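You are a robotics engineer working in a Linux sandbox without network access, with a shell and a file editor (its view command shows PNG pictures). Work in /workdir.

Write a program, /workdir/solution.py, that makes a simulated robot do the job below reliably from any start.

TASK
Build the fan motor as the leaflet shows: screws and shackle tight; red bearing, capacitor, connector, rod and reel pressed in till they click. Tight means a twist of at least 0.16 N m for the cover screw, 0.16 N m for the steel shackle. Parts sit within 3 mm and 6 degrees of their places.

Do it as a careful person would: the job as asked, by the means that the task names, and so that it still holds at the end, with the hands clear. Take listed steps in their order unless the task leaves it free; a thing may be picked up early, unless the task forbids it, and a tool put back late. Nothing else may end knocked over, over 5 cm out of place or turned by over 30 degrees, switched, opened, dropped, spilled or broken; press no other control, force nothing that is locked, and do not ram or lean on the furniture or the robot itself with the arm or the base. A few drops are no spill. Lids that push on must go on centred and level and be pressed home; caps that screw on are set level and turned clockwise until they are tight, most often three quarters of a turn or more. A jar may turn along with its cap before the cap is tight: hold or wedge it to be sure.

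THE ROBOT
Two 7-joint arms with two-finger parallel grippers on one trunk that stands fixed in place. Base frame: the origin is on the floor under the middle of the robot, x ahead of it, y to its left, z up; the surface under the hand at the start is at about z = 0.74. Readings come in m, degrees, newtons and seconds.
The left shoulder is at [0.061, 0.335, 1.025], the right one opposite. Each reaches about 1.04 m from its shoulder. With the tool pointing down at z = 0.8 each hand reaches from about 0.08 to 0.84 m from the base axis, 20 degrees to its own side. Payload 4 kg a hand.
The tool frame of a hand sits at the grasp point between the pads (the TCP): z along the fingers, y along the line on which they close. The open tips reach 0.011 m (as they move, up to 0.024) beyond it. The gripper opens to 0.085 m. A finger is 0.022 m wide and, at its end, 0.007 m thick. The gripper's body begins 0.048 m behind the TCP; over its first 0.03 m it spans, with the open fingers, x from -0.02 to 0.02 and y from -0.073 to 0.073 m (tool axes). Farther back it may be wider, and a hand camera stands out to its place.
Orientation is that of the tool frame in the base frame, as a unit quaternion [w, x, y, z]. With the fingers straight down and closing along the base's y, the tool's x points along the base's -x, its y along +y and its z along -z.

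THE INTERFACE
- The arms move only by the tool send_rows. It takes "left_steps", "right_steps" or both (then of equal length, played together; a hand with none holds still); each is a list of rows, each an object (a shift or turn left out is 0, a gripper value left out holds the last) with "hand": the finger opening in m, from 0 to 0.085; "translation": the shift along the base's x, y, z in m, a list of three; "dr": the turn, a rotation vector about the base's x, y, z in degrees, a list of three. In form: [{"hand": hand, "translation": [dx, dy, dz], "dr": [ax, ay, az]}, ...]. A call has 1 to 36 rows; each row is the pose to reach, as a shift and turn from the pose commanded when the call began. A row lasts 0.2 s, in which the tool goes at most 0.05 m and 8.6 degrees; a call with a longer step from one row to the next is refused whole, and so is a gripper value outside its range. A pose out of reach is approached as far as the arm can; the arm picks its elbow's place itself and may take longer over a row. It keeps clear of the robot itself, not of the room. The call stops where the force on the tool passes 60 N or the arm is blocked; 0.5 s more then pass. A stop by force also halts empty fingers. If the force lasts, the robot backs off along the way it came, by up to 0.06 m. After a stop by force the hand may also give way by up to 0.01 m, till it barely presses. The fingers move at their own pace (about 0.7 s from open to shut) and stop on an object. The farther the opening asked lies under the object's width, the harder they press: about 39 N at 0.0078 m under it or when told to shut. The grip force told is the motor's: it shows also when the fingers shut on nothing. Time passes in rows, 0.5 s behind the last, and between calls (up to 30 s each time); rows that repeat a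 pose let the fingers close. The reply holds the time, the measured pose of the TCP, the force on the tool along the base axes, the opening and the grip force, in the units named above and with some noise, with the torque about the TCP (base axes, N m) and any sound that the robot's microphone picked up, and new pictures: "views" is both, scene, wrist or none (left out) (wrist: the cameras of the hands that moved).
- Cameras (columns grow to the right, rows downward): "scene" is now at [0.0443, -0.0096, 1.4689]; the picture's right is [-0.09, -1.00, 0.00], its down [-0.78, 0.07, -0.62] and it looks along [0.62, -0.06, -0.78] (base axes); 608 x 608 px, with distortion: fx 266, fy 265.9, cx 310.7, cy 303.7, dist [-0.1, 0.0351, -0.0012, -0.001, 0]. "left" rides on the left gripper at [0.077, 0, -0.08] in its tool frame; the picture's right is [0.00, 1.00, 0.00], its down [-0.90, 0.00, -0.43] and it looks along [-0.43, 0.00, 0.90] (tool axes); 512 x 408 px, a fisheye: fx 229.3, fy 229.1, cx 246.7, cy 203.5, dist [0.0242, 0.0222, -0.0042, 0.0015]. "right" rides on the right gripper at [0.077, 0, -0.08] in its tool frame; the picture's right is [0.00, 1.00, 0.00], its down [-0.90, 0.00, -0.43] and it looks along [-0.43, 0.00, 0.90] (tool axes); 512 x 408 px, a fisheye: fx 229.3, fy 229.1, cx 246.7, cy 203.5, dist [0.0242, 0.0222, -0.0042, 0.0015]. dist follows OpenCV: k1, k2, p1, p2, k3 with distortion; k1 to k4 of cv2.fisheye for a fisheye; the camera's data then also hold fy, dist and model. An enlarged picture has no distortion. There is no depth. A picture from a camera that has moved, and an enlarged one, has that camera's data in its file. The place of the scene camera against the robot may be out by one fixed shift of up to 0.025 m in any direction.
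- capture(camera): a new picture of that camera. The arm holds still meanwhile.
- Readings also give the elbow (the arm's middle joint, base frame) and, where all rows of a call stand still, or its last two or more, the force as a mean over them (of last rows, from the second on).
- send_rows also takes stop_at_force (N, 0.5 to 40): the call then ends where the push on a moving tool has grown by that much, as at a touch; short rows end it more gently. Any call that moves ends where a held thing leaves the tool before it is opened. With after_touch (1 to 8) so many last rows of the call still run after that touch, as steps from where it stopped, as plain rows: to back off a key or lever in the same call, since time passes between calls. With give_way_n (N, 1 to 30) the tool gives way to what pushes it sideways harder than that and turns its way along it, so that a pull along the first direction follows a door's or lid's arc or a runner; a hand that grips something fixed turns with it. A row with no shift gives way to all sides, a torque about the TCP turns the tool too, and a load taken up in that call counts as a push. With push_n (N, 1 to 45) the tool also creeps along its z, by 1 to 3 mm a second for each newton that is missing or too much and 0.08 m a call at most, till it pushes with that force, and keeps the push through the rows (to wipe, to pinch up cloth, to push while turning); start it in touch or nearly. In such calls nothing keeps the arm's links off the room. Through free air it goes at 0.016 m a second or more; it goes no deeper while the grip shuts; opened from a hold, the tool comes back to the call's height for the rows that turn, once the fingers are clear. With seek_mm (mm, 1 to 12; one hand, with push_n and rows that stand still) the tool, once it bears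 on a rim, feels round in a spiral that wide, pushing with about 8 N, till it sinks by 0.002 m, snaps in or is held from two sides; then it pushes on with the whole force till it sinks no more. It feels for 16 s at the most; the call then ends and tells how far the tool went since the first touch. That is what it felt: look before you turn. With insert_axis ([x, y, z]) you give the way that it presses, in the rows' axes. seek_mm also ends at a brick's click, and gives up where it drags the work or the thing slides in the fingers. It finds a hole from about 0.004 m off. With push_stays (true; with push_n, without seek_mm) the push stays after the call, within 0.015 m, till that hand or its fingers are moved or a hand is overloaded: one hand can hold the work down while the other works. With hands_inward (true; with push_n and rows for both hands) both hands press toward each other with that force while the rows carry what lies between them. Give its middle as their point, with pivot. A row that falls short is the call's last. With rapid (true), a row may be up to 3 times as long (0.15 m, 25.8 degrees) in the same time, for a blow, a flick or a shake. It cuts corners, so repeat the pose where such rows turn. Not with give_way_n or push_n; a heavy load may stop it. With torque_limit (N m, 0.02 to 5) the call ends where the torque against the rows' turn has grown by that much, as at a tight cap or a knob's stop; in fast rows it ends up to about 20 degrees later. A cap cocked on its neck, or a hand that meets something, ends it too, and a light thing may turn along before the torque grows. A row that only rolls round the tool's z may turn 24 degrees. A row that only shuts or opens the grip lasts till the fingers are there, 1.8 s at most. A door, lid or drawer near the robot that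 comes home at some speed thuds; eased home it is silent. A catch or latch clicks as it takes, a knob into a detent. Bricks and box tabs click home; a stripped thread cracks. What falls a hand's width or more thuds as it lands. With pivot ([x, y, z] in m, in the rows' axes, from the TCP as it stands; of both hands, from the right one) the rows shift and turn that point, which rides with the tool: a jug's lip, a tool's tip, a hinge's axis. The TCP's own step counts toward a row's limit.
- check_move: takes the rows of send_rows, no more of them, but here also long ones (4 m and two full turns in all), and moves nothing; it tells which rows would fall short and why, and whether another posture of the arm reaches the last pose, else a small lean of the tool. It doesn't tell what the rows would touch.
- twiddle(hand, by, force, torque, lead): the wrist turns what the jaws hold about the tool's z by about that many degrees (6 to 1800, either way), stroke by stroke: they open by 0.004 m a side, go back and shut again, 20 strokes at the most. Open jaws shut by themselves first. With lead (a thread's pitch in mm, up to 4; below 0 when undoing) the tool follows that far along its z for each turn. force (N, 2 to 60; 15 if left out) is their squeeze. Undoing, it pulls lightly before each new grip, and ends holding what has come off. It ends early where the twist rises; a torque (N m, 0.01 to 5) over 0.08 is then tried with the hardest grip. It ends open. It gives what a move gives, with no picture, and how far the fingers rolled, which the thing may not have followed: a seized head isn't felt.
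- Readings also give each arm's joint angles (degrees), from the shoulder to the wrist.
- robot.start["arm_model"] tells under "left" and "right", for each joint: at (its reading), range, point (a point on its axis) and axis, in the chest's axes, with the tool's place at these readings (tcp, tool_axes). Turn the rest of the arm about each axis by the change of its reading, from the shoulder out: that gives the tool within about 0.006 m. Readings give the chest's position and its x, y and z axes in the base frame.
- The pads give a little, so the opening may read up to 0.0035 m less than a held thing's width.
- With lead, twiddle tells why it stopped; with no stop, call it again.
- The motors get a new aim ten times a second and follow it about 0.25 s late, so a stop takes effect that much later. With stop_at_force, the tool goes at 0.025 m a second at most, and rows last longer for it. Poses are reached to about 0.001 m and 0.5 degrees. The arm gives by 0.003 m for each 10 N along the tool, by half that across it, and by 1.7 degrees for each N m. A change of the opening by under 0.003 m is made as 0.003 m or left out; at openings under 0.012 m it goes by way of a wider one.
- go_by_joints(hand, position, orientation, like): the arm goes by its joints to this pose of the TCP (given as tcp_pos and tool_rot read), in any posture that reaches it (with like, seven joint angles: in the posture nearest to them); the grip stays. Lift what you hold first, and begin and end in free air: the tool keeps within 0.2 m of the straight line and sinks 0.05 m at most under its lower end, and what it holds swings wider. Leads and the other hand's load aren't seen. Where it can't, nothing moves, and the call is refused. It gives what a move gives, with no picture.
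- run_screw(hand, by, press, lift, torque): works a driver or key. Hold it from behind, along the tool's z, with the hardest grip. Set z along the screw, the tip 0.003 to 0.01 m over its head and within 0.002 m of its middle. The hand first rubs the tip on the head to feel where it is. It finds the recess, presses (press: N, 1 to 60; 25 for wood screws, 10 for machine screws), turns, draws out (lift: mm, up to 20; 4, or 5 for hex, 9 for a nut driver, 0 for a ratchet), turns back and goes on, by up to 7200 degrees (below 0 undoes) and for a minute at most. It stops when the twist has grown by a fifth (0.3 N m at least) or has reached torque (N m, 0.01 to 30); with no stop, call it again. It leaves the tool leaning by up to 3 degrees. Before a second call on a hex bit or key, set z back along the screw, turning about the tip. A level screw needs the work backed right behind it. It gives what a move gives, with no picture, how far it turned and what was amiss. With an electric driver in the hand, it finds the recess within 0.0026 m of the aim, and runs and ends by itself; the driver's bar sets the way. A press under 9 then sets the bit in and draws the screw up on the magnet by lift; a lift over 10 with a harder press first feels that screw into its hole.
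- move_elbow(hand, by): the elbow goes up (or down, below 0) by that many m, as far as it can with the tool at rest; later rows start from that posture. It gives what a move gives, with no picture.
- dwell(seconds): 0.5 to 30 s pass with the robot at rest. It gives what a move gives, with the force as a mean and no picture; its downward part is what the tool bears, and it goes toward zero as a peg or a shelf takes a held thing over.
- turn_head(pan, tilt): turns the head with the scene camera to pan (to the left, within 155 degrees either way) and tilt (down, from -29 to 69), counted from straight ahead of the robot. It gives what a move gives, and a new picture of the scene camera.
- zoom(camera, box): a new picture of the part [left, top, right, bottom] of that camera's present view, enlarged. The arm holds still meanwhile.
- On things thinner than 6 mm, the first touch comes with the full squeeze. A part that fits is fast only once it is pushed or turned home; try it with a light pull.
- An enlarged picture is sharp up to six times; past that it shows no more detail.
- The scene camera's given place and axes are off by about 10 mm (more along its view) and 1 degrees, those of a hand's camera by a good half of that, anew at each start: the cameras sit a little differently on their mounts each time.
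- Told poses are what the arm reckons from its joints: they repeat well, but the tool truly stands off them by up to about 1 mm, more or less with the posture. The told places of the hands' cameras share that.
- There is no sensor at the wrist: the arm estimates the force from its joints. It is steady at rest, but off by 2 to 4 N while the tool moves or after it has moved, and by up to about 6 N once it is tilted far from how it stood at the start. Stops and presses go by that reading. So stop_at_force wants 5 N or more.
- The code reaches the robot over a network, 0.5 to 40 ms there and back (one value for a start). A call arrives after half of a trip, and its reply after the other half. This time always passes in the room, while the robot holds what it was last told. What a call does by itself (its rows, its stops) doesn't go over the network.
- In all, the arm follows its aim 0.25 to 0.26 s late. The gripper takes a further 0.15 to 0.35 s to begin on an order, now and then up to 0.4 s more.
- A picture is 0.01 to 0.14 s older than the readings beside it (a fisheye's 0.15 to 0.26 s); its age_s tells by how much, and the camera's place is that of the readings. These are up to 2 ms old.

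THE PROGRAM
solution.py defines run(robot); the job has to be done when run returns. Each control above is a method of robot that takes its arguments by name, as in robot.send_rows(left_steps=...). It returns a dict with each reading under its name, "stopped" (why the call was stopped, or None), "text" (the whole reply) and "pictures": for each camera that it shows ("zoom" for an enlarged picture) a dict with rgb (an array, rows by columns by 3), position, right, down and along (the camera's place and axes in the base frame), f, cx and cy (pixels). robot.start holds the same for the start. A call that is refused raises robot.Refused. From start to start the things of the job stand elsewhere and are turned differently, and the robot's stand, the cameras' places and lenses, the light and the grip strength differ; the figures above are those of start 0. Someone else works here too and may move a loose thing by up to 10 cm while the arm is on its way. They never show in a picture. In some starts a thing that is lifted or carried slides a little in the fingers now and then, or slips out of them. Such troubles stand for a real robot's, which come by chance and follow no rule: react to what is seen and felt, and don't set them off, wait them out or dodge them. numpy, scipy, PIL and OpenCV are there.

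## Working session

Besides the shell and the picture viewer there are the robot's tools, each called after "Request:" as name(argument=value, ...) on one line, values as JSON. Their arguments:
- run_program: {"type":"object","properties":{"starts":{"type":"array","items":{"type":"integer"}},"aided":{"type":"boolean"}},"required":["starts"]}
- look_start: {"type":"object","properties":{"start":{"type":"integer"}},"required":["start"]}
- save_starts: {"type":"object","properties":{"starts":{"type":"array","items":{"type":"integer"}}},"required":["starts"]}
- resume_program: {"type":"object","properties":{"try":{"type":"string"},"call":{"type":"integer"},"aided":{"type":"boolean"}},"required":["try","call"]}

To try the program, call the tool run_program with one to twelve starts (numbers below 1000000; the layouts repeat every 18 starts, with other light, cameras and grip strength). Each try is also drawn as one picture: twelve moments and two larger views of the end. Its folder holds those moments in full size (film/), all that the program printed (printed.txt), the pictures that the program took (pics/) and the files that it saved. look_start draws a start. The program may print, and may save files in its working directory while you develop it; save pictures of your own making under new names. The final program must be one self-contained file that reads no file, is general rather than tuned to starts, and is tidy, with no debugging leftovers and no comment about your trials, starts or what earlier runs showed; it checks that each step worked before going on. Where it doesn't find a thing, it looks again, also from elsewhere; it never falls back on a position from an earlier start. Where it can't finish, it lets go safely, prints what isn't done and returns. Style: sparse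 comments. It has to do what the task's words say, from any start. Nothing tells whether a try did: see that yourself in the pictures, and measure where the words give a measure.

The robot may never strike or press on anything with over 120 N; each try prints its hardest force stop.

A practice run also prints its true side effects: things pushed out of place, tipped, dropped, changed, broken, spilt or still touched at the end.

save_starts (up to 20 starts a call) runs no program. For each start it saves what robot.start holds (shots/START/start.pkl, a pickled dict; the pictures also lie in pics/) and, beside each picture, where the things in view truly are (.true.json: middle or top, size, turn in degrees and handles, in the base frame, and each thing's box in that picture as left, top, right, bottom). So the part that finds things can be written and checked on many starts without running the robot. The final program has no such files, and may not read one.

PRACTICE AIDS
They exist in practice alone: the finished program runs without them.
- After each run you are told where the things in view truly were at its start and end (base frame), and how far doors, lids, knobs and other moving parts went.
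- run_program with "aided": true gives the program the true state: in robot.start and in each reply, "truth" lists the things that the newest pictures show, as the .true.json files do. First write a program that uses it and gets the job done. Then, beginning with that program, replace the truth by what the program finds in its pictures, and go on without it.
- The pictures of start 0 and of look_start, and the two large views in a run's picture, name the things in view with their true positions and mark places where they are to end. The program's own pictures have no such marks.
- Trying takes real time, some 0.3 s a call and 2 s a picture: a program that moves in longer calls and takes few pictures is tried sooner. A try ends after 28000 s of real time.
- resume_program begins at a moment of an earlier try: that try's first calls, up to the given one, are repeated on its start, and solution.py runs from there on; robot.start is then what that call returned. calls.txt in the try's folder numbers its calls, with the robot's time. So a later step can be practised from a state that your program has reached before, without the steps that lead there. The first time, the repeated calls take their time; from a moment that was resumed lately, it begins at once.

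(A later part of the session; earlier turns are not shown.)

```bash
cd /workdir; cat src/j_job.py
```

```text
# ---------------------------------------------------------------- the job

# Seats are poses on the host. Entries are heights over the seat at which a part meets a narrow fit; it may be let
# go as high as drop, and a part that clicks in stands as high as proud before that.
Step = namedtuple("Step", "name host seats entries drop proud", defaults=(0, 0))
SCREW_TRAVEL, SHACKLE_TRAVEL, SHACKLE_TURNS = 5, 5, 3
LOWER_STEPS = [
    Step("red bearing", "base", [Pose(4 * Z)], (5,), drop=3.2, proud=3),
    Step("ring", "base", [Pose(22 * Z)], (7,), drop=6),
    Step("stator", "base", [Pose(5.5 * Z)], (16, 8.5)),
    Step("spacer", "stator", [Pose(34.4 * Z)], (60,)),
    Step("blue bearing", "stator", [Pose(42.4 * Z)], (52,)),
    Step("cover", "base", [Pose(29 * Z)], (10, 1)),
    *(Step(name, "cover", EARS, (7,), drop=0.5) for name in SCREWS),
]
UPPER_STEPS = [
    Step("bracket", "stator", [Pose(53.5 * Z)], (41,)),
    *(Step(name, "bracket", [Pose((0, POCKETS[name], 9.3))], (4,), proud=2) for name in ("connector", "capacitor")),
    Step("rod", "stator", [Pose(73 * Z)], (21.5,), proud=5),
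    Step("canopy", "rod", [Pose(-14.5 * Z)], (97,), drop=26),
    Step("shackle", "rod", [Pose(125.5 * Z)], (13,), proud=SHACKLE_TRAVEL),
    Step("reel", "shackle", [Pose((-18, 0, 39.5), ON_SIDE)], (28,), proud=3),
]
STEPS = {step.name: step for step in LOWER_STEPS + UPPER_STEPS}
CLICKING = [name for name, step in STEPS.items() if step.proud and name != "shackle"]
TIGHT = 0.3  # the growth of the torque at which a stroke ends, in newton metres


def misfit(name, pose, seat):
    """How far a part is from a seat, in shares of what may pass."""
    shift = pose(SHAPES[name].middle) - seat(SHAPES[name].middle)
    tilt = min(angle(pose.R[:, 2], way * seat.R[:, 2]) for way in ((1, -1) if name == "reel" else (1,)))
    count = len(SYMMETRIES[name])
    spin = abs(wrap(pose.yaw - seat.yaw, 360 / count)) if count < 24 and name != "shackle" else 0
    limits = {"cover": (3.8, 2, 4, 1.5, 0.9), "ring": (3.2, 2.2, 4, 3.5, 5), **dict.fromkeys(SCREWS, (3, 1.7, 8, 15, 5))}
    limits = limits.get(name, (4, 2.5, 4, 9 if SHAPES[name].radius < 25 else 5, 5))
    return max(np.divide((norm(flat(shift)), shift[2], -shift[2], tilt, spin), limits))


class Job(Hands):
    def __init__(self, robot):
        super().__init__(robot)
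        self.presses = Counter()
        self.untight, self.driver_rest, self.driver_grasp = list(SCREWS), None, None

    def seats(self, step):
        seats = [self.places[step.host] @ seat for seat in step.seats]
        return [seat for seat in seats if step.name not in SCREWS
                or all(norm(seat.p - self.places[name].p) > 20 for name in SCREWS if name in self.mounted)]

    def attempt(self, what, action, tries):
        """Repeats an action till it reports that it is done, emptying the hands after each mishap."""
        for _ in range(tries):
            checkpoint(self, what)  #dev
            try:
                if action():
                    return
            except MISHAPS as trouble:
                print(f"{what}: {trouble}")
                log("TROUBLE", what, trouble)  #dev
                self.clear_hands()
        raise Trouble(f"{what} did not succeed")

    def clear_hands(self, keep_driver=True):
        for arm in sorted(self.arms, key=lambda arm: arm.load is not None):
            for _ in range(2):
                with contextlib.suppress(*MISHAPS):
                    self.recover(arm, keep_driver)
                    if self.other(arm).load:
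                        self.park(arm)
                    break

    def mount(self, step):
        """Takes a part one move nearer to its seat; True once it is seen to sit there."""
        name = step.name
        if self.holder():
            raise Trouble("a hand is not empty")
        if len(self.failed[name]) % 4 == 3:
            self.places.pop(name, None)
        self.locate(name, self.seats(step), step.host)
        arm, pose = self.arm_for(self.places[name](SHAPES[name].middle)), self.places[name]
        seat = min(self.seats(step), key=lambda seat: misfit(name, pose, seat))
        log("misfit", name, misfit(name, pose, seat), pose.p - seat.p, pose.tilt, pose.yaw - seat.yaw, name in self.home)  #dev
        in_place = misfit(name, pose - step.proud / 2 * Z, seat) <= (1.3 if name == "shackle" else 1)
        felt_home = name in self.home and misfit(name, pose, seat) <= (2.2 if name in CLICKING else 1.5)
        if felt_home or in_place and not step.proud:
            self.places[name] = Pose(seat.p, turn(Z, pose.yaw)) if name in ("cover", "bracket", "shackle") else seat
            self.mounted.append(name)
            return True
        self.home.discard(name)
        clicks = self.clicks()
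        if not in_place or name == "shackle":
            handicaps = [0.6 * (other is not arm) for other in self.arms]
            plan = self.plan_move(name, self.seats(step), step.drop, step.entries[0], handicaps)
            log("plan", plan.name, plan.arm.side, plan.final, plan.width, plan.grasp.p, (plan.start @ plan.grasp).R[:, 2], *([(plan.target @ plan.grasp).R[:, 2], plan.target.p] if plan.target else ["ROUGH"]))  #dev
            arm = plan.arm
            self.pick(plan)
            if not plan.final:
                self.relay(plan)
                return False
            if not in_place:
                self.lift(arm)
                clicks = self.clicks()
                seat = self.insert(arm, step, self.places[step.host].inv() @ plan.target)
            if name == "shackle":
                self.screw_on_shackle(arm)
                self.home.add(name)
                return False
            self.release(arm, seat)
        if step.proud and self.clicks() == clicks:
            self.press(arm, name, seat)
            self.presses[name] += 1
        if self.clicks() > clicks:
            self.home.add(name)
        elif self.presses[name] > 3:
            print(f"The {name} was pressed four times, but no click was heard.")
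            self.home.add(name)
        return False

    def clicks(self):
        return sum(arm.clicks for arm in self.arms)

    def insert(self, arm, step, on_host):
        """Lowers the load into a seat on its host, and returns that seat."""
        shape = SHAPES[step.name]
        large = shape.radius > 55 and step.name != "rod"
        for _ in range(3):
            seat, ground = self.places[step.host] @ on_host, self.bench.relief()
            tool = seat @ arm.load.pose.inv()
            aside = -0.9 * shape.high[1] * large * flat(tool.R[:, 0])
            over = 18 + max(step.entries[0], *(-ground.widened(6).gap(seat(shape.skin) + shift) for shift in (aside, 0)))
            self.travel(arm, tool + aside + over * Z)
            self.measure_motor(arm)
            if step.host != "cover" and (step.host != "base" or not large):
                middle = (self.places[step.host] @ on_host)(shape.middle)
                self.measure(arm, step.host, np.r_[middle[:2], self.bench.relief().widened(6).at(middle)], 32)
            self.gauge(arm)
            if (self.lower_screw(arm, on_host) if step.name in SCREWS
                    else self.lower(arm, step, self.places[step.host] @ on_host @ arm.load.pose.inv(), over)):
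                return self.places[step.host] @ on_host
            arm.move(arm.aim.at_height(tool.p[2] + over), step=15)
        raise Trouble(f"the {step.name} does not go into its place")

    def lower(self, arm, step, tool, over):
        hand_down = -clearance(self.bench.relief(FLANKED.get(step.name)), tool.R, tool.p, arm.load.width, 0.5)[0]
        if hand_down > step.drop + 1.5:
            raise Trouble(f"the fingers are in the way of the {step.name}")
        end, enough = max(hand_down - 0.5, -3), max(hand_down * (step.drop > 1), step.proud, 0) + 1.8
        arm.move(tool + over * Z, step=15)
        if all(arm.feel(tool + (step.entries[0] + 6) * Z, force) > 3 for force in (10, 13)):
            return False
        for entry, below in zip(step.entries, step.entries[1:] + (None,)):
            arm.settle(tool + (entry + 3) * Z)
            log("  settled", arm.pose.p - tool.p, rotvec(arm.pose.R @ tool.R.T), *told(self, step.name, arm.pose @ arm.load.pose, step.host))  #dev
            height, limit = (end, enough) if below is None else (below + 3, below + 4.5)
            for force, seek in ((7, 0), (11, 0), (0, 3), (11, 0), (0, 2), (11, 0)):
                if force:
                    arm.feel(arm.aim.at_height(tool.p[2] + height), force)
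                else:
                    reply = arm.send([arm.aim] * 4, push_n=12, seek_mm=seek, insert_axis=[0, 0, -1])
                    log("  seek", reply["text"].split("\n")[0], reply["stopped"])  #dev
                log("  lowered", force, arm.pose.p - tool.p, height, limit, arm.read("wrist_force"))  #dev
                if not self.holds(arm):
                    raise Trouble(f"the {step.name} has left the fingers")
                if arm.pose.p[2] - tool.p[2] < limit:
                    break
            else:
                return False
        if step.name in CLICKING and hand_down < -1:
            touching = arm.aim
            self.push_home(arm, step.name, 27)
            log("  pushed", arm.pose.p - tool.p, arm.read("wrist_force"), arm.clicks)  #dev
            arm.move(touching.at_height(arm.pose.p[2] - 1), step=3)
        return True

    def push_home(self, arm, name, force):
        """The bracket tilts under a push on one of its pockets, and the part clicks in only if it leans along."""
        clicks = arm.clicks
        arm.push(force)
        if name in POCKETS and arm.clicks <= clicks:
            bracket = self.places["bracket"]
            outward = unit(flat(bracket(POCKETS[name] * Y) - bracket.p))
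            arm.rock(bracket.p + 12 * outward, outward)

    def sound_ear(self, arm, on_cover, along):
        """Touches an ear beside its hole with the screw's foot, which tells how far that is from the camera."""
        seat, load = self.places["cover"] @ on_cover + 6 * along, arm.load
        arm.move(seat @ load.pose.inv() + 22 * Z, seat @ load.pose.inv() + 12 * Z, step=15)
        arm.feel(seat @ load.pose.inv() + 2 * Z)
        high, ray = arm.pose(load.pose.p)[2] - seat.p[2] - 7, load.pose.p - arm.camera.p
        log("  sounded", high, arm.read("wrist_force"), *told(self, load.name, arm.pose @ load.pose))  #dev
        arm.move(arm.aim + 5 * Z)
        held = load.pose - ray * np.clip(high, -3.5, 3.5) * (abs(high) < 4.3) / min(arm.pose.R[2] @ ray, -0.4 * norm(ray))
        arm.load = load._replace(pose=held, pictured=held)

    def lower_screw(self, arm, on_cover):
        """Sets a screw in the upper cover's hole, and draws that cover along till the screw finds the lower hole."""
        name, ground, cover = arm.load.name, self.bench.relief(), self.places["cover"]
        out = unit(flat(cover(on_cover.p) - cover.p))

        def hand_down(seat):
            tool = cover @ seat @ arm.load.pose.inv()
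            return -clearance(ground, tool.R, tool.p, arm.load.width, 2, slack=0)[0] if arm.strain(tool.R, tool.p) < 9 else np.inf

        spun = [(on_cover @ Pose(R=turn(Z, a)), abs(a) / 45) for a in spread(*range(10, 91, 10))]
        on_cover = min(spun, key=lambda option: max(hand_down(option[0]), 0.7) + option[1])[0]
        enough = max(hand_down(on_cover), 1.4) + 0.5
        if enough > 5:
            raise Trouble("the fingers are in the way of the screw")
        self.sound_ear(arm, on_cover, np.cross(Z, out))
        arm.settle(cover @ on_cover @ arm.load.pose.inv() + 15 * Z)
        self.gauge(arm)
        self.measure(arm, "cover", cover(on_cover.p) + 7 * Z, 14)
        seat = self.places["cover"] @ on_cover
        tool, ear_top = seat @ arm.load.pose.inv(), Pose(seat.p + 3 * Z, turn(Z, bearing_of(out)))
        view = self.sight(arm, "base", ear_top.p - 3 * Z, 19)
        offset = ear_offset(view, ear_top)
        keep("ear", view, [("lower ear", ear_top + offset)])  #dev
        log("  ears", ear_top.R.T @ offset)  #dev
        entry = tool + offset * 0.4 / max(norm(offset), 0.4)
        arm.settle(entry + 9.5 * Z, lift=0.5)
        if all(arm.feel(entry + 4.4 * Z, force) > 1.2 for force in (7, 11)):
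            log("  missed", arm.pose.p - tool.p)  #dev
            return False
        for hop in [(0, 0), *circle_of(6, 1.2, bearing_of(out)), *circle_of(6, 2.2, bearing_of(out) + 30)]:
            over = tool + offset + np.r_[hop, 4.5]
            arm.move(arm.aim.at_height(over.p[2]), over, step=2)
            for force in (7, 11):
                arm.feel(arm.aim.at_height(tool.p[2] - 1.5), force)
                height = arm.pose.p[2] - tool.p[2]
                log("  hop", ear_top.R.T @ np.r_[hop, 0], ear_top.R.T @ (arm.pose.p - tool.p), enough, arm.read("wrist_force"))  #dev
                if height < enough:
                    self.home |= {name} if height < 1.9 else set()
                    return True
            if height > 5.5:
                break
        return False

    def press(self, arm, name, seat):
        """Presses a part home with the shut fingers."""
        top = np.r_[seat(SHAPES[name].middle)[:2], seat(SHAPES[name].corners)[:, 2].max()]
        ground, clicks = self.bench.relief(name), self.clicks()
        tools = [Pose(top + finger_tip(0) * Z, tool_turn(tool_yaw(arm.aim.R) + a)) for a in spread(*range(15, 181, 15))]
        tool = next((q for q in tools if clearance(ground, q.R, q.p, 0, 0, slack=2)[0] > 2 and arm.reaches([q])), None)
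        if tool is None:
            raise Trouble(f"the fingers cannot press the {name}")
        self.travel(arm, tool + 14 * Z, 0)
        arm.settle(tool + 9 * Z)
        arm.feel(tool - 3 * Z)
        log("  on top", arm.pose.p - tool.p)  #dev
        for force in (25, 42):
            self.push_home(arm, name, force)
            log("  pressed", arm.pose.p - tool.p, arm.read("wrist_force"), self.clicks() - clicks)  #dev
            if self.clicks() > clicks:
                break
        arm.move(tool, tool + 45 * Z, step=20)
        arm.grip(50)

    # ------------------------------------------------------------ the shackle

    def hold_rod(self, arm):
        """Takes the rod from the side, below the other hand, so that it cannot turn."""
        rod = self.places["rod"]
        turns = [tool_turn(-arm.sign * a, turn(Z, -arm.sign * a) @ unit((1, 0, -dip))) for a in range(30, 121, 15) for dip in (0.2, 0.35)]
        tools = sorted((Pose(rod(93 * Z) - 10 * R[:, 2], R) for R in turns), key=lambda q: arm.strain(q.R, q.p) - q.R[2, 2])
        for tool in tools:
            back = tool.R[:, 2]
            if arm.reaches([Pose(tool.p - 170 * back, arm.park.R).at_height(1060), tool - 170 * back, tool]):
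                break
        else:
            raise Trouble("the other hand does not reach the rod")
        arm.move(Pose(tool.p - 170 * back, arm.park.R).at_height(1060), tool - 170 * back, tool - 70 * back, width=50)
        view = self.sight(arm, "rod", rod(100 * Z), 40)
        tool += refine([view], SHAPES["rod"], rod, 4, (1e3, 1e3, 1e3, 0.1, 0.1, 1e3)).p - rod.p
        arm.move(tool, step=20)
        arm.settle(tool)
        arm.grip(0)
        log("  rod held", arm.width, arm.read("wrist_force"), back, arm.read("joint angles"))  #dev

    def wind_shackle(self, arm):
        """Turns the shackle clockwise, with a new grip after each stroke, till the torque stops it three times at one angle."""
        start = arm.pose @ arm.load.pose
        axis, width, stops, total = start.p, arm.load.width, 0, 0
        for _ in range(30):
            by, pace, roll = (44, 4, arm.roll) if stops else (np.clip(arm.roll + 125, 8, 270), 8, arm.roll)
            rows = [arm.aim.turned(turn(Z, -a), axis) - (0.8 + 1.75 * a / 360) * Z for a in np.linspace(0, by, int(by / pace) + 2)]
            stopped = arm.send(rows + rows[-1:], torque_limit=0.9 * TIGHT)["stopped"]
            log("  stroke", by, roll - arm.roll, total, (arm.pose @ arm.load.pose).p - start.p, stopped and stopped[:40], arm.read("wrist_force"), arm.read("torque")[2], arm.roll, *told(self, "shackle", arm.pose @ arm.load.pose))  #dev
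            total += roll - arm.roll
            stops = 1 + stops * (roll - arm.roll < 20) if "torque" in (stopped or "") else 0
            if stops == 3 or stops and total > SHACKLE_TURNS * 360 + 200:
                return
            held = arm.pose + flat(axis - arm.pose(arm.load.pose.p))
            arm.send([held], 56)
            if arm.roll < -55:
                arm.send([held.turned(turn(Z, a), axis) for a in np.linspace(7.5, 180, 24)])
            arm.grip(0)
            if not width - 3.6 < arm.width < width + 3:
                raise Trouble("the shackle has left the stud")
        raise Trouble("the shackle does not get tight")

    def screw_on_shackle(self, arm):
        holder = self.other(arm)
        try:
            self.hold_rod(holder)
            self.wind_shackle(arm)
        finally:
            if not holder.parked:
                holder.grip(50)
                holder.move(holder.aim - 170 * holder.aim.R[:, 2])
                holder.move(Pose(holder.aim.p, holder.park.R).at_height(1060), holder.park)
            self.release(arm)

    # ------------------------------------------------------------ the screws

    def hand_over(self, giver, toward, grasp=None):
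        """Passes the screwdriver to the other hand, which takes it with this grasp or else from behind."""
        taker, shape, axis = self.other(giver), SHAPES["driver"], unit((0, toward, 1))
        R = tool_turn(90 * toward, axis * (1, 1, -1)) @ GRASPS["driver"].R[0].T
        planned = Pose(self.bench.board((-40, -170 * toward, 230)) - 124 * axis, R)
        grasp = grasp or Pose(180 * Z, R.T @ tool_turn(180, -axis))
        self.travel(giver, planned @ giver.load.pose.inv())
        driver, R = giver.pose @ giver.load.pose, R @ grasp.R
        tool = planned @ grasp + driver(grasp.p[2] * Z) - planned(grasp.p[2] * Z)
        for back, reach in ((130, 0), (55, 5), (15, 2)):
            taker.move(tool - back * R[:, 2], width=56)
            if not reach:
                continue
            view = taker.view(driver(140 * Z), 60).around(driver(140 * Z), 120, [giver.pose(hand_triangles(giver.width))])
            found = refine([view], shape, driver, reach, (0.3, 0.3, 1e3, 0.1, 0.1, 3), driver.R, 9)
            log("  handover", found(grasp.p) - driver(grasp.p), support([view], shape, found))  #dev
            keep("handover", view, [("driver", found)], before=driver)  #dev
            tool += found(grasp.p[2] * Z) - driver(grasp.p[2] * Z)
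            driver = found
        taker.settle(tool)
        taker.grip(0)
        log("  taken", taker.width, taker.read("wrist_force"), giver.read("wrist_force"))  #dev
        if not 22 < taker.width < 36 or not self.holds(giver):
            raise Trouble("the other hand missed the screwdriver")
        giver.grip(56)
        held = taker.pose.inv() @ driver
        giver.load, taker.load = None, Load("driver", taker.width, held, held)
        giver.move(giver.aim - 110 * giver.aim.R[:, 2])
        giver.move(Pose(giver.aim.p, tool_turn(tool_yaw(giver.aim.R))) + 60 * giver.sign * Y, giver.park)
        return taker

    def find_tip(self, arm):
        held = arm.load.pose
        view = arm.view(arm.pose(held(8 * Z)), 26)
        held = arm.pose.inv() @ fit_driver(view, arm.pose @ held, arm.pose.p)
        arm.load = arm.load._replace(pose=held, pictured=held)
        log("  tip", held.p)  #dev
        keep("tip", view, [("driver", arm.pose @ held)])  #dev

    def aim_driver(self, arm, name):
        """Finds the driver's tip, by sight and by a touch on the cover, and returns the middle of the screw's head."""
        def over(point):
            R = tool_turn(bearing_of(point - arm.shoulder) + 180) @ swing(arm.load.pose.R[:, 2], -Z)
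            return arm.eased(Pose(point - R @ arm.load.pose.p, R), point)

        def plain():
            cover = self.places["cover"]
            return cover.p + 45 * turn(Z, 15) @ unit(flat(self.places[name].p - cover.p)) + 24.2 * Z

        self.travel(arm, over(plain() + 20 * Z))
        self.find_tip(arm)
        self.measure_motor(arm)
        arm.move(over(plain() + 14 * Z))
        if not self.holds(arm) or min(arm.feel(over(plain() - 14 * Z)) for _ in range(2)) < 1:
            raise Trouble("the screwdriver is not where it was in the fingers")
        held = arm.load.pose @ Pose((plain() - arm.pose(arm.load.pose.p))[2] * Z)
        log("  sounded", held.p - arm.load.pose.p, arm.read("wrist_force"))  #dev
        arm.load = arm.load._replace(pose=held)
        arm.move(arm.aim + 7 * Z)
        self.find_tip(arm)
        arm.move(over(self.places[name].p + 40 * Z))
        self.measure_motor(arm)
        self.measure(arm, name, self.places[name](14 * Z), 20)
        return self.places[name](SHAPES[name].high[2] * Z)

    def drive(self, arm, name):
        """Turns a screw in till the torque stops it three times in a row; False if the bit needs setting in anew."""
        head = self.aim_driver(arm, name)
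        tip, upright = arm.load.pose.p, swing(arm.load.pose.R[:, 2], -Z)
        first = tool_yaw(arm.pose.R) + 136 - arm.roll
        level = self.places["cover"].p[2] + EARS[0].p[2] + SHAPES[name].high[2]

        def at(turned, depth):
            R, point = tool_turn(first - turned) @ upright, np.r_[head[:2], level - depth]
            return arm.eased(Pose(point - R @ tip, R), point)

        def stroke(angles, pressed):
            """Presses the bit in and turns it; returns whether the torque stopped it, and at which angle it stands."""
            arm.send([at(angles[0], pressed - above) for above in (5, 2.5, 0, 0)])
            rows = [at(a, pressed + 0.002 * (a - angles[0])) for a in angles[1:]]
            stopped = arm.send(rows, torque_limit=TIGHT)["stopped"]
            log("  stroke", arm.pose(tip) - head, arm.pose(tip)[2] - level, angles[0], wrap(first - tool_yaw(arm.pose.R @ upright.T) - 135) + 135, arm.read("wrist_force"), arm.read("torque")[2], stopped and stopped[:20], *told(self, name, self.places[name])[-1:])  #dev
            return "torque" in (stopped or ""), wrap(first - tool_yaw(arm.pose.R @ upright.T) - 135) + 135

        arm.move(at(0, -8))
        arm.settle(at(0, level - head[2] - 3))
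        arm.feel(at(0, 9), 6)
        depths, gains, start, tight = [level - arm.pose(tip)[2]], [], 0, False
        sunk = max(depths[0] - 2.8, 0)
        log("  on head", arm.pose(tip) - head, -depths[0], arm.roll, arm.read("wrist_force"))  #dev
        arm.move(arm.aim + 4 * Z)
        arm.settle(at(0, depths[0] - 3), lift=0.5)
        for _ in range(16):
            pressed = max(depths[-2:]) + (5.5 if depths[1:] else 7)
            stopped, turned = stroke(np.linspace(start, 272.4, int((272.4 - start) / 8.4) + 2), pressed)
            depth, aside = level - arm.pose(tip)[2], norm(flat(arm.pose(tip) - head))
            if depth > min(pressed - 1, 9.7) or aside > 4.5 or not self.holds(arm):
                break
            gain = np.clip(depth - depths[-1], 0, 0.9)
            sunk, gains = max(sunk + gain, depth - 2.8), gains + [gain] * bool(turned - start > 140)
            depths.append(depth)
            for confirmed in range(2 * stopped):
                stopped, turned = stroke(np.arange(turned - 4, min(turned + 45, 308), 4), max(depths[-2:]) + 5.5)
                tight = stopped and confirmed > 0
                if not stopped:
                    break
            if tight or not stopped and len(gains) > 3 and sum(gains[-3:]) < 0.6:
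                break
            start, drawn = (turned + 8) % 90 - 10, depth - 6
            back = np.linspace(turned - 1, start, int((turned - start) / 8.4) + 2)
            arm.send([at(turned - 1, drawn + 3)] + [at(a, drawn) for a in back])
        arm.move(arm.aim + 25 * Z, step=15)
        self.places[name] = self.places[name].at_height(level - SHAPES[name].high[2] - min(sunk, SCREW_TRAVEL))
        log("  driven", tight, sunk)  #dev
        return tight and sunk > SCREW_TRAVEL - 1.7

    def take_driver(self):
        """Picks the screwdriver up from the side, with a hand whose fellow reaches all the screws."""
        self.locate("driver")
        rest = self.driver_rest or levelled("driver", self.places["driver"])
        hovering = np.array([self.places["cover"](ear.p) + 200 * Z for ear in EARS])
        handicaps = [30 * (self.other(arm).posture(DOWN, hovering).distance.max() > 745) for arm in self.arms]
        plan = self.plan_move("driver", [rest], 0, 0, handicaps)
        log("plan driver", plan.arm.side, plan.final, handicaps, (plan.start @ plan.grasp).R[:, 2])  #dev
        self.pick(plan)
        self.driver_rest, self.driver_grasp = rest, plan.grasp
        if not plan.final:
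            self.relay(plan)
            raise Trouble("the screwdriver needs another grip")
        self.lift(plan.arm)
        return plan.arm

    def holder(self):
        return next((arm for arm in self.arms if arm.load), None)

    def drive_screws(self):
        arm = self.holder() or self.take_driver()
        if not arm.holds_from_behind:
            arm = self.hand_over(arm, -arm.sign)
        for name in list(self.untight):
            if any(self.drive(arm, name) for _ in range(4)):
                self.untight.remove(name)
        return True

    def stow_driver(self):
        """Takes the screwdriver one move nearer to where it lay; True once it is seen there."""
        arm, rest = self.holder(), self.driver_rest
        if arm is None:
            self.locate("driver")
            pose, middle = self.places["driver"], SHAPES["driver"].middle
            if norm(pose(middle) - rest(middle)) < 25 and angle(pose.R[:, 2], rest.R[:, 2]) < 14:
                return True
            arm = self.take_driver()
        if arm.holds_from_behind:
            arm = self.hand_over(arm, arm.sign, self.driver_grasp)
        self.put_down(arm, rest)
        return False

    def fit(self, steps):
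        for step in steps:
            if step.name not in self.mounted:
                self.attempt(f"fitting the {step.name}", lambda: self.mount(step), 14)

    def build(self):
        self.begin()
        for _ in range(3):
            self.fit(LOWER_STEPS)
            try:
                self.attempt("tightening the screws", self.drive_screws, 5)
            finally:
                if self.driver_rest:
                    self.attempt("laying the screwdriver back", self.stow_driver, 7)
            if not self.untight:
                return self.fit(UPPER_STEPS)
            self.mounted = [name for name in self.mounted if name not in self.untight]
            self.home -= set(self.untight)
        raise Trouble("the screws do not get tight")


def run(robot):
    job = Job(robot)
    try:
        job.build()
        print("The fan motor is built.")
    except MISHAPS as trouble:
        missing = [name for name in STEPS if name not in job.mounted]
        print(f"Giving up: {trouble}. Not fitted: {', '.join(missing)}. Not tight: {', '.join(job.untight) or 'nothing'}.")
    if job.bench:
        job.clear_hands(keep_driver=False)
        for arm in job.arms:
            with contextlib.suppress(Trouble):
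                job.park(arm)
```

```bash
cd /workdir; cat src/h_look.py; cat src/b_parts.py; cat /tmp/v2.py
```

```text
# ---------------------------------------------------------------- looking round

def board_in_scene(picture):
    """About where the middle of the green board is, from the scene camera."""
    view = View(picture)
    grid = np.mgrid[100:1000:4, -800:800:4, 750:751].transpose(1, 2, 3, 0)[:, :, 0].astype(float)
    pixels = cv2.projectPoints(view.camera.inv()(grid).reshape(-1, 1, 3), np.zeros(3), np.zeros(3), lens_matrix(picture),
                               np.array(picture["dist"], float))[0].reshape(*grid.shape[:2], 2)
    red, green, blue = np.log(cv2.remap(view.rgb, pixels.astype(np.float32), None, cv2.INTER_LINEAR) + 10.0).transpose(2, 0, 1)
    greenish = np.clip((green - red) * 4, 0, 1) * np.clip((green - blue) * 8 + 0.5, 0, 1)
    inner, outer = (cv2.boxFilter(greenish, -1, size, normalize=False, borderType=cv2.BORDER_CONSTANT)
                    for size in ((195, 80), (215, 100)))
    return Pose(grid[np.unravel_index((2 * inner - outer).argmax(), inner.shape)])


class Workshop:
    """Both arms, and what they know of the bench."""

    def __init__(self, robot):
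        readings = dict(robot.start)
        self.arms = [Arm(robot, side, readings) for side in ("left", "right")]
        self.mounted, self.home, self.searches = ["base"], set(), Counter()
        self.failed, self.refused, self.used = defaultdict(list), defaultdict(list), defaultdict(list)
        self.bench = self.finder = self.places = None

    def other(self, arm):
        return self.arms[arm is self.arms[0]]

    def arm_for(self, point):
        """The arm on a point's side; near the middle, the one that is at work."""
        divide = 0.4 * self.bench.board.p[1] - sum(90 * arm.sign for arm in self.arms if not arm.parked)
        return self.arms[int(point[1] < divide)]

    def travel(self, arm, goal, width=None):
        arm.unflip()
        load = [arm.load.pose(SHAPES[arm.load.name].skin)] if arm.load else []
        rise, *rest = path(arm, self.bench.relief(), arm.aim, goal, load)
        if width is not None and rise.p[2] > arm.aim.p[2] + 10:
            arm.move(rise)
        arm.move(rise, *rest, width=width, step=35 if arm.load else 45)

    def park(self, arm):
        if not arm.parked:
            self.travel(arm, arm.park)

    def make_ready(self, arm):
        self.park(self.other(arm))
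        arm.unflip()

    def begin(self):
        base, scene = self.find_base()
        for arm, wall in zip(self.arms, ROOM):
            arm.room = arm.sign * (base.p[1] + wall) - 130
        self.bench = Bench(base @ BASE_ON_BOARD.inv())
        self.finder, self.places = Finder(self.bench), self.bench.places
        self.places["base"] = base
        self.find_leaflet(scene)
        views = self.survey(0)
        self.places["board"] = refine(views, SHAPES["board"], self.bench.board, 5, (1e4, 1e4, 0, 0, 0, 1e4))
        self.bench.find_backdrop(views)
        self.find_all(views)

    def find_base(self):
        """The pose of the lower cover, and the picture of the scene camera that led to it."""
        left, right = self.arms
        for pan in (0, 12, -12):
            for arm in self.arms:
                arm.move(arm.pose.at_height(arm.park.p[2]), arm.park)
            reply = left.call("turn_head", pan=pan, tilt=52) if pan else left.call("capture", camera="scene")
            scene = reply["pictures"]["scene"]
            with contextlib.suppress(*MISHAPS):
                first = self.calibrate(left, board_in_scene(scene) @ BASE_ON_BOARD)
                second = self.calibrate(right, first)
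                return Pose((first.p + second.p) / 2, turn(Z, (first.yaw + second.yaw) / 2)), scene
        raise Trouble("the lower cover is not to be seen")

    def calibrate(self, arm, base):
        """Finds how a hand's camera sits, from views all round the lower cover."""
        shape, views, arm.mount, arm.tint = SHAPES["base"], [], Pose(), 0
        ahead = bearing_of(base.p - arm.shoulder) + 180
        for roll, height, lean in ((0, 290, 0), (-110, 220, 22), (-110, 108, 0), (0, 108, 0), (110, 108, 0), (110, 220, 22)):
            R = tool_turn(ahead + roll) @ turn(Y, lean)
            goal = arm.seeing(base(shape.middle) - R @ arm.camera.R[:, 2] * height, R) if lean else Pose(base(height * Z), R)
            goal = arm.eased(goal, base.p)
            arm.move(goal, goal, width=85)
            views.append(arm.view(base(shape.middle), 105 if views else 170))
            if len(views) == 1:
                base = sweep(views[0], shape, [base], 70, 2)[0][1]
        base, arm.mount = calibrate(views, shape, base)
        if support(views, shape, base) < 0.3:
            raise Trouble("the lower cover is not where it seemed to be")
        arm.tint = np.median(views[0].sample(views[0].tones(), base(np.c_[circle_of(360, 110), np.zeros(360)])[None])[0], 0)
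        log("calibrated", arm.side, base.p, base.yaw, support(views, shape, base))  #dev
        level = Pose(arm.aim.p, tool_turn(tool_yaw(arm.aim.R)))
        arm.move(level.at_height(base.p[2] + 220), arm.park)
        return base

    def find_leaflet(self, scene):
        """The scene camera's place is known only roughly, so the leaflet is measured against the board."""
        board, shape = self.bench.board, SHAPES["leaflet"]
        region = window(scene, View(scene).camera.inv()(board((130, 0, 60))), 400)
        view = View(self.arms[0].call("zoom", camera="scene", box=region)["pictures"]["zoom"])
        seen = sweep(view, SHAPES["board"], [board @ Pose(dz * Z) for dz in range(-40, 41, 10)], 70, 3)[0][1]
        seen = refine([view], SHAPES["board"], seen, 10, (0.1, 0.1, 0, 0, 0, 0))
        guesses = [seen @ Pose((228, 0, -12), turn(Z, yaw)) for yaw in range(-18, 19, 3)]
        brightness = view.tones()[..., 2]
        view.votes = np.where(brightness > np.percentile(brightness, 70), 0.3, -0.3).astype(np.float32)
        found = refine([view], shape, sweep(view, shape, guesses, 120, 3)[0][1], 8, (1e3, 1e3, 0, 0, 0, 1e3), seen.R)
        self.places["leaflet"] = board @ seen.inv() @ found
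        log("leaflet", self.places["leaflet"].p - board.p, self.places["leaflet"].yaw, support([view], shape, found, 2))  #dev
        keep("leaflet", view, [("board", seen), ("leaflet", found)])  #dev

    def standpoints(self, arm, point, distance, slopes, dislike=lambda eyes: 0):
        """Poses from which the camera sees a point at these angles to the fingers, which lean only if they must."""
        ground, sideways = self.bench.relief(), unit(np.cross(Z, point - arm.shoulder))
        for lean in (0, 15, 30, 45):
            options = []
            for yaw, farther in itertools.product(range(0, 360, 30), (1, 1.2, 1.45, 1.8)):
                R = turn(sideways, -lean) @ tool_turn(yaw)
                eyes = [point - distance * farther * turn(R[:, 1], -slope) @ R[:, 2] for slope in slopes]
                poses = [arm.seeing(eye, R) for eye in eyes]
                turns, places = np.array([R] * len(poses)), np.array([pose.p for pose in poses])
                cost = arm.strain(turns, places).mean() + 3 * farther + abs(wrap(yaw - tool_yaw(arm.aim.R))) / 300
                if np.isfinite(cost) and clearance(ground, turns, places, 85, 0, slack=12).min() > 15:
                    options.append((cost + dislike(eyes) + (angle(eyes[-1] - point, Z) / 50) ** 4, poses))
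            for _, poses in sorted(options, key=lambda option: option[0])[:4]:
                if arm.reaches(path(arm, ground, arm.aim, poses[0]) + poses[1:]):
                    return poses
        raise Trouble("there is no standpoint for the camera")

    def overview(self, arm, point):
        self.make_ready(arm)
        self.travel(arm, self.standpoints(arm, point, 300, (4,))[0], 85)
        views = [arm.view(point, radius) for radius in (135, 240)]
        [keep("over", v, [], places=self.places, floor=self.bench.backdrop) for v in views]  #dev
        return views

    def survey(self, round_):
        """Pictures of the whole table from above; each round takes other standpoints."""
        views, columns = [], ((0, 210, 420), (105, 315, 500))[round_ % 2]
        rows = ((-105, 100), (-160, 0, 130))[round_ % 2]
        for arm in self.arms:
            for i, y in enumerate(columns[::-1]):
                for x in rows[::1 if i % 2 else -1]:
                    if y or (x > 0) == (arm.sign > 0):
                        with contextlib.suppress(Trouble):
                            views += self.overview(arm, self.bench.board((x, arm.sign * y, 0)))
        return views

    def loose(self):
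        held = [arm.load.name for arm in self.arms if arm.load]
        return [name for name in LOOKS if name not in self.mounted + held]

    def find_all(self, views):
        for name in self.loose():
            self.places.pop(name, None)
        for name in self.loose():
            score = self.finder.find(views, name)
            log("found", name, score, *told(self, name))  #dev

    def least(self, name):
        """A faint likeness will do only once the whole table has been searched for a better one."""
        return LIKELY if self.searches[name] else SURE.get(name, LIKELY)

    def study(self, name, seats, host):
        """Looks closely at a thing, from above and aslant; False if it is not where it was."""
        shape, pose = SHAPES[name], self.places[name]
        point, others = pose(shape.middle), np.concatenate(self.bench.triangles(name))
        seat = next((seat for seat in seats if norm(seat(shape.middle) - point) < 10), None)
        first = self.arm_for(point)

        def dislike(eyes):
            covered = np.mean([hidden(pose(shape.skin[::6]), eye, others).mean() for eye in eyes])
            return 12 * covered - 3 * (name in DOTS) * abs(unit(eyes[1] - point) @ pose.R[:, 2])

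        for arm in (first, self.other(first)):
            with contextlib.suppress(Trouble):
                self.make_ready(arm)
                views = []
                for standpoint in self.standpoints(arm, point, max(175, 130 + shape.radius), (5, 35), dislike):
                    self.travel(arm, standpoint, 85)
                    views.append(arm.view(point, shape.radius + 30))
                found = self.finder.study(views, name, seat, host, self.least(name), LIKELY * (0.75 if name in self.home else 1))
                log("study", name, found, *told(self, name))  #dev
                [keep("study", v, [(name, self.places[name])], name=name, places=self.places, before=pose) for v in views]  #dev
                if found or seat is None:
                    return found
        return False

    def locate(self, name, seats=(), host=None):
        """Finds a thing: where it was, then round about, then anywhere."""
        if name in self.places and self.study(name, seats, host):
            return
        last, middle = self.places.pop(name, None), SHAPES[name].middle
        for round_ in range(last is None, 4):
            if round_:
                self.searches[name] += 1
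                if self.searches[name] > 6:
                    break
                views = self.survey(self.searches[name])
                self.find_all(views)
            else:
                point = np.r_[last(middle)[:2], self.bench.board.p[2]]
                try:
                    views = self.overview(self.arm_for(point), point)
                except Trouble:
                    continue
            mistaken = []
            for least, by_all in ((LIKELY, True), (LIKELY, False), (0.18, True), (0.18, True), (0.18, False)):
                score = self.finder.find(views, name, least, by_all, mistaken)
                log("sought", name, round_, least, by_all, score, *told(self, name))  #dev
                if name in self.places:
                    if self.study(name, seats, host):
                        return
                    mistaken.append(self.places.pop(name)(middle))
        raise Trouble(f"the {name} is nowhere to be seen")

    def sight(self, arm, name, point, radius):
        """A picture in which everything but one thing counts as being in the way."""
        load = [(arm.pose @ arm.load.pose)(SHAPES[arm.load.name].triangles)] if arm.load and arm.load.name != name else []
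        return arm.view(point, radius).around(point, 2 * radius, self.bench.triangles(name) + load)

    def move_motor(self, change):
        self.places.update({name: change @ self.places[name] for name in self.mounted})

    def measure_motor(self, arm):
        anchor = "cover" if "cover" in self.mounted else "base"
        shape, before = SHAPES[anchor], self.places[anchor]
        view = self.sight(arm, anchor, before(shape.middle), 100)
        found = fit_level([view], shape, before)
        log("  motor", found.p - before.p, found.yaw - before.yaw, support([view], shape, found))  #dev
        keep("motor", view, [(anchor, found)], before=before)  #dev
        self.move_motor(found @ before.inv())

    def measure(self, arm, name, point, radius):
        """Measures a mounted part closely round a point."""
        view, before = self.sight(arm, name, point, radius), self.places[name]
        spin = 0.01 if name in ("bracket", "shackle") else 1e3
        found = refine([view], SHAPES[name], before, 2.2, (1e3, 1e3, spin, 0.05, 0.05, 100))
        log("  host", name, found.p - before.p, found.yaw, support([view], SHAPES[name], found))  #dev
        keep("host", view, [(name, found)], before=before)  #dev
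        if name == "cover":
            self.move_motor(Pose(found.p - before.p))
        else:
            self.places[name] = found
# ---------------------------------------------------------------- the parts, with z up and the origin at the foot

EAR_ANGLES = (180, 60, -60)
EAR_RADIUS = 85.0
EARS = [Pose(EAR_RADIUS * turn(Z, a) @ X - 3 * Z) for a in EAR_ANGLES]  # loose screws on the upper cover
UPRIGHT = Pose(R=[[0, 0, 1], [1, 0, 0], [0, 1, 0]])


def ear(z0, z1, hole):
    side = [(-7.5, -11.7), (6, -9.45), (7.6, -8.7), (8.6, -7.4), (8.9, -6)]
    return prism(side + [(x, -y) for x, y in side[::-1]], z0, z1), spot(0, 0, z1, hole, 24)


def ears(*measures):
    return [moved(solid, Pose(R=turn(Z, a)) @ Pose(EAR_RADIUS * X)) for a in EAR_ANGLES for solid in ear(*measures)]


def circle_of(count, radius, phase=0.0):
    return [radius * turn(Z, phase + 360 * i / count)[:2, 0] for i in range(count)]


def race(outer, seal, bore, height):
    return Shape(1.2, lathe([(outer - 0.8, 0), (outer, 1), (outer, height - 1), (outer - 0.8, height),
                             (seal[0], height), (seal[1], height), (bore + 0.8, height), (bore, height - 1),
                             (bore, 0.5)], 32))


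def pocket(y, half_x, half_y, z0, z1):
    return [box(-half_x - 1.5, half_x + 1.5, y + s * half_y - 0.75 + 0.75 * s, y + s * half_y + 0.75 + 0.75 * s, z0, z1)
            for s in (-1, 1)] + [box(s * (half_x + 0.75) - 0.75, s * (half_x + 0.75) + 0.75, y - half_y, y + half_y, z0, z1)
                                 for s in (-1, 1)]


def fork(x0, x1):
    prong = [(3.4, 36), (14.9, 36), (12, 49.7), (5.8, 49.7), (3.4, 45.3)]
    return [moved(s, UPRIGHT) for s in (prism(prong, x0, x1), prism([(-y, z) for y, z in prong[::-1]], x0, x1),
                                        box(-14.9, 14.9, 18.9, 36, x0, x1))]


POCKETS = {"capacitor": -26.0, "connector": 24.0}
DOTS = {"capacitor": (-10, 10), "connector": (-9, 0, 9)}
SHAPES = {
    "base": Shape(3, lathe([(0, 0), (52, 0), (79.2, 18.3), (79.2, 29), (75.7, 29), (74.5, 27.7), (74.5, 21.4),
                            (64.1, 21.5), (50.5, 4), (22, 3), (22.1, 8.8), (17.1, 8.8), (16.3, 3), (0, 3)], 48),
                  *ears(17, 29, 2.8)),
    "red bearing": race(16, (13, 9.2), 6.2, 10),
    "ring": Shape(3, lathe([(74, 0), (74, 11.5), (74, 14), (61.3, 14), (61.3, 11.5), (61.3, 0)], 48)),
    "stator": Shape(2, lathe([(0, 0), (6, 0), (6, 15), (59.6, 15), (59.6, 29.2), (9.5, 29.2), (9.5, 34.4),
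                              (7.4, 34.4), (7.4, 92.8), (6, 94.3), (0, 94.3)], 32)),
    "spacer": Shape(1.2, lathe([(11.4, 0), (11.4, 8), (8.5, 8), (7.75, 7), (7.75, 1), (8.5, 0)], 32)),
    "blue bearing": race(17.5, (14.5, 10.8), 7.75, 11),
    "cover": Shape(3, lathe([(79.2, 0), (79.2, 10.4), (68, 10.4), (53.2, 24.2), (24.1, 24.2), (24.1, 35),
                             (12.15, 35), (12.15, 32), (19, 32), (19, 21), (52, 21), (74.5, 7), (74.5, 0)], 48),
                   *ears(0, 4, 3.25), *[spot(x, y, 24.2, 3.3) for x, y in circle_of(12, 39.6)]),
    "screw": Shape(0.6, lathe([(0, 0), (1.9, 0), (2.4, 0.6), (2.4, 12), (4.5, 12), (4.5, 15), (3.5, 16.1), (0, 16.1)], 16, smooth=(2,))),
    "bracket": Shape(2, lathe([(11.6, 0), (11.6, 6), (42.2, 6), (42.2, 9.3), (11.6, 9.3), (11.6, 18.6), (8.6, 18.6),
                               (7.8, 17.8), (7.8, 0)], 32),
                     *pocket(POCKETS["capacitor"], 18.3, 8.8, 9.3, 13.3),
                     *pocket(POCKETS["connector"], 14.3, 6.8, 9.3, 13.3)),
    "capacitor": Shape(1.5, box(-18, 18, -8.5, 8.5, 0, 26), *[spot(x, 0, 26, 1.8) for x in DOTS["capacitor"]]),
    "connector": Shape(1.2, box(-14, 14, -6.5, 6.5, 0, 18), *[spot(x, 0, 18, 2.2) for x in DOTS["connector"]]),
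    "rod": Shape(2, lathe([(0, 0), (13.4, 0), (13.4, 43), (10.25, 43), (10.25, 123.5), (5.8, 123.5), (5.8, 138.5),
                           (0, 138.5)])),
    "canopy": Shape(2.5, lathe([(51, 0), (48.2, 35.4), (17.9, 57.8), (17.9, 78), (11.5, 78), (10.9, 77), (10.9, 56),
                                (46, 34), (49, 0)], 40)),
    "shackle": Shape(1.5, lathe([(0, 0), (13.9, 0), (13.9, 16)]), box(-14.5, 14.5, -14.9, 14.9, 16, 18.9),
                     *fork(11.5, 14.5), *fork(-14.5, -11.5)),
    "reel": Shape(1.2, lathe([(0, 0), (2.9, 0), (2.9, 7.5), (15, 7.5), (16.7, 9), (16.7, 13), (14, 18), (16.7, 23),
                              (16.7, 27), (15, 28.5), (2.9, 28.5), (2.9, 36), (0, 36)], 32, smooth=(4, 5, 7, 8))),
    "driver": Shape(2, lathe([(0, 0), (0.8, 0), (2.85, 4), (2.95, 15), (2.95, 102.7)], 16, smooth=(1, 2)),
                    squeezed(lathe([(0, 102.7), (9.9, 102.7), (12.9, 105.2), (13.9, 110.7), (12.8, 126.1), (16.2, 145),
                                    (16.9, 166), (17, 188), (16.3, 197), (9.5, 202.5), (0, 204)],
                                   smooth=(1, 2, 3, 5, 6, 8, 9)), (0.91, 1, 1))),
}
SHAPES["bit"] = Shape(0.5, lathe([(0, 15), (2.95, 15), (2.95, 50)]),
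                      prism([point for pair in zip(circle_of(4, 3), circle_of(4, 1.15, 45)) for point in pair], 4, 15))
SHAPES["lower ear"] = Shape(0.8, *ear(-12, 0, 2.8))
SCREWS = ("screw 1", "screw 2", "screw 3")
SHAPES.update(dict.fromkeys(SCREWS, SHAPES["screw"]))

# The board's origin is the middle of its top; the leaflet's is the middle of its foot.
STRIP_HOLES = np.array([(-75, -210 + y, 0.0) for y in (35, 0, -35)])
SHAPES["board"] = Shape(6, box(-160, 160, -390, 390, -12, 0), box(-84, -66, -257.5, -162.5, 0, 8),
                        box(-87, -63, -289, -284.5, 0, 4.5), box(-87, -63, -315.5, -311, 0, 4.5),
                        moved(lathe([(35, 0), (35, 8.4), (20, 8.4), (20, 0)]), Pose((-85, 150, 0))),
                        moved(lathe([(50, 0), (50, 17), (30, 17), (30, 0)]), Pose((85, 180, 0))))
SHAPES["leaflet"] = Shape(6, moved(box(0, 2, -210, 210, 0, 297), Pose(Z, turn(Y, 27))))
BASE_ON_BOARD = Pose((-35, 0, 0))


def finger_tip(width):
    """How far the tips reach beyond the TCP."""
    return np.sqrt(57.15 ** 2 - (width / 2 - 6.2) ** 2) - 33.3


def hand_boxes(width, play=0):
    """The hand as boxes in the tool's frame, from the pads back; play is how much farther each finger opens."""
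    gap, wide, tip = width / 2, width / 2 + play, finger_tip(width)
    finger = [(-11, 11, gap, wide + 6.5, tip - 37.5, tip), (-7.5, 7.5, gap + 6.5, wide + 13.5, tip - 40, tip - 6),
              (-17.5, 17.5, gap + 1, wide + 34, tip - 56, tip - 39), (-19.5, 19.5, gap + 10, 63 + wide / 3, -95, tip - 54)]
    fingers = [(b[0], b[1], *sorted((s * b[2], s * b[3])), b[4], b[5]) for b in finger for s in (1, -1)]
    return np.array(fingers + [(-15, 15, -30, 30, -100, -48), (-38, 38, -38, 38, -180, -98),
                               (-56, -29, -21, 21, -123, -83), (30, 101, -17, 17, -126, -81),
                               (30, 84, -46, 46, -174, -130), (-46, 46, -46, 46, -340, -180)], float)


def hand_triangles(width):
    return np.concatenate([box(*b).triangles for b in hand_boxes(width)[:9] + [-0.6, 0.6] * 3])


@functools.lru_cache(None)
def hand_points(width, play, thorough=True):
    """Points on the fingers, and more widely spaced ones on the rest of the hand."""
    clouds = []
    for limits, spacing in zip(hand_boxes(width, play).reshape(-1, 3, 2), [3] * 4 + [5] * 2 + [12] * 8):
        counts = np.ceil(np.ptp(limits, axis=1) / spacing).astype(int) + 1 if thorough else np.full(3, 2)
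        index = np.indices(counts).reshape(3, -1).T
        index = index[((index == 0) | (index == counts - 1)).any(1)]
        clouds.append((limits[:, 0] + index / (counts - 1) * np.ptp(limits, axis=1)).astype(np.float32))
    return np.vstack(clouds[:6]), np.vstack(clouds[6:])
import sys,json; sys.path.insert(0,'/workdir/dev')
from show import *
from PIL import Image
LENS=Pose((77,0,-80),Rotation.from_matrix(np.array([[0,1,0],[-0.9,0,-0.43],[-0.43,0,0.9]]).T).as_matrix())
class Run:
    def __init__(self,run,base):
        self.fs=sorted(glob.glob(f'/workdir/runs/{run}/pics/*_zoom.json'),key=lambda f:int(f.split('/')[-1].split('_')[0]))
        self.mount={}; self.tint={}; bs=[]
        for side,r in (('l',range(0,6)),('r',range(6,12))):
            views=[self.view(i,None) for i in r]
            b=sweep(views[0],SHAPES['base'],[base],70,2)[0][1]
            b,self.mount[side]=calibrate(views,SHAPES['base'],b); bs.append(b)
            self.tint[side]=np.median(views[0].sample(views[0].tones(), b(np.c_[circle_of(360,110),np.zeros(360)])[None])[0],0)
        self.base=Pose((bs[0].p+bs[1].p)/2,turn(Z,(bs[0].yaw+bs[1].yaw)/2))
    def view(self,i,side,width=85):
        f=self.fs[i]; d=json.load(open(f)); d['rgb']=np.array(Image.open(f[:-4]+'png').convert('RGB'))
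        tool=View(d).told@LENS.inv()
        v=View(d,self.mount.get(side,Pose()),tool(hand_triangles(width)),self.tint.get(side,0)); v.tool=tool; return v
if __name__=='__main__':
    R=Run('046_start119',Pose((434,-40,752)))
    print(R.base.p,R.base.yaw)
    bench=Bench(R.base@BASE_ON_BOARD.inv()); bench.places['base']=R.base; bench.places['leaflet']=bench.board@Pose((240,0,-12))
    sv=[R.view(i,'l' if i<23 else 'r') for i in range(13,33)]
    print([(i,R.view(i,None).tool.p.round().tolist()) for i in range(13,36,2)])
    bench.find_backdrop(sv); F=Finder(bench)
    print('find',F.find(sv,'cover'),bench.places['cover'].p,bench.places['cover'].yaw,bench.places['cover'].tilt)
    c=bench.places['cover']
    for i in (89,90,91,92,94):
        v=R.view(i,'r',85 if i<92 else 48); print(i,'tool',v.tool.p.round(),round(tool_yaw(v.tool.R),1))
        if i>92: continue
        pc=F.piece(v,'cover',c(SHAPES['cover'].middle),20)
        for a in (0,30,60,90):
            q=refine([pc],SHAPES['cover'],Pose(c.p,turn(Z,a)),3,(1e3,1e3,0,0,0,1e3))
            print('   ',a,round(q.yaw,1),'sup %.3f like %.3f'%(support([pc],SHAPES['cover'],q,0.4),likeness(pc,'cover',q)))
    print('study',F.study([R.view(89,'r'),R.view(90,'r')],'cover',None,'base',0.6,0.36),bench.places['cover'].yaw)
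```

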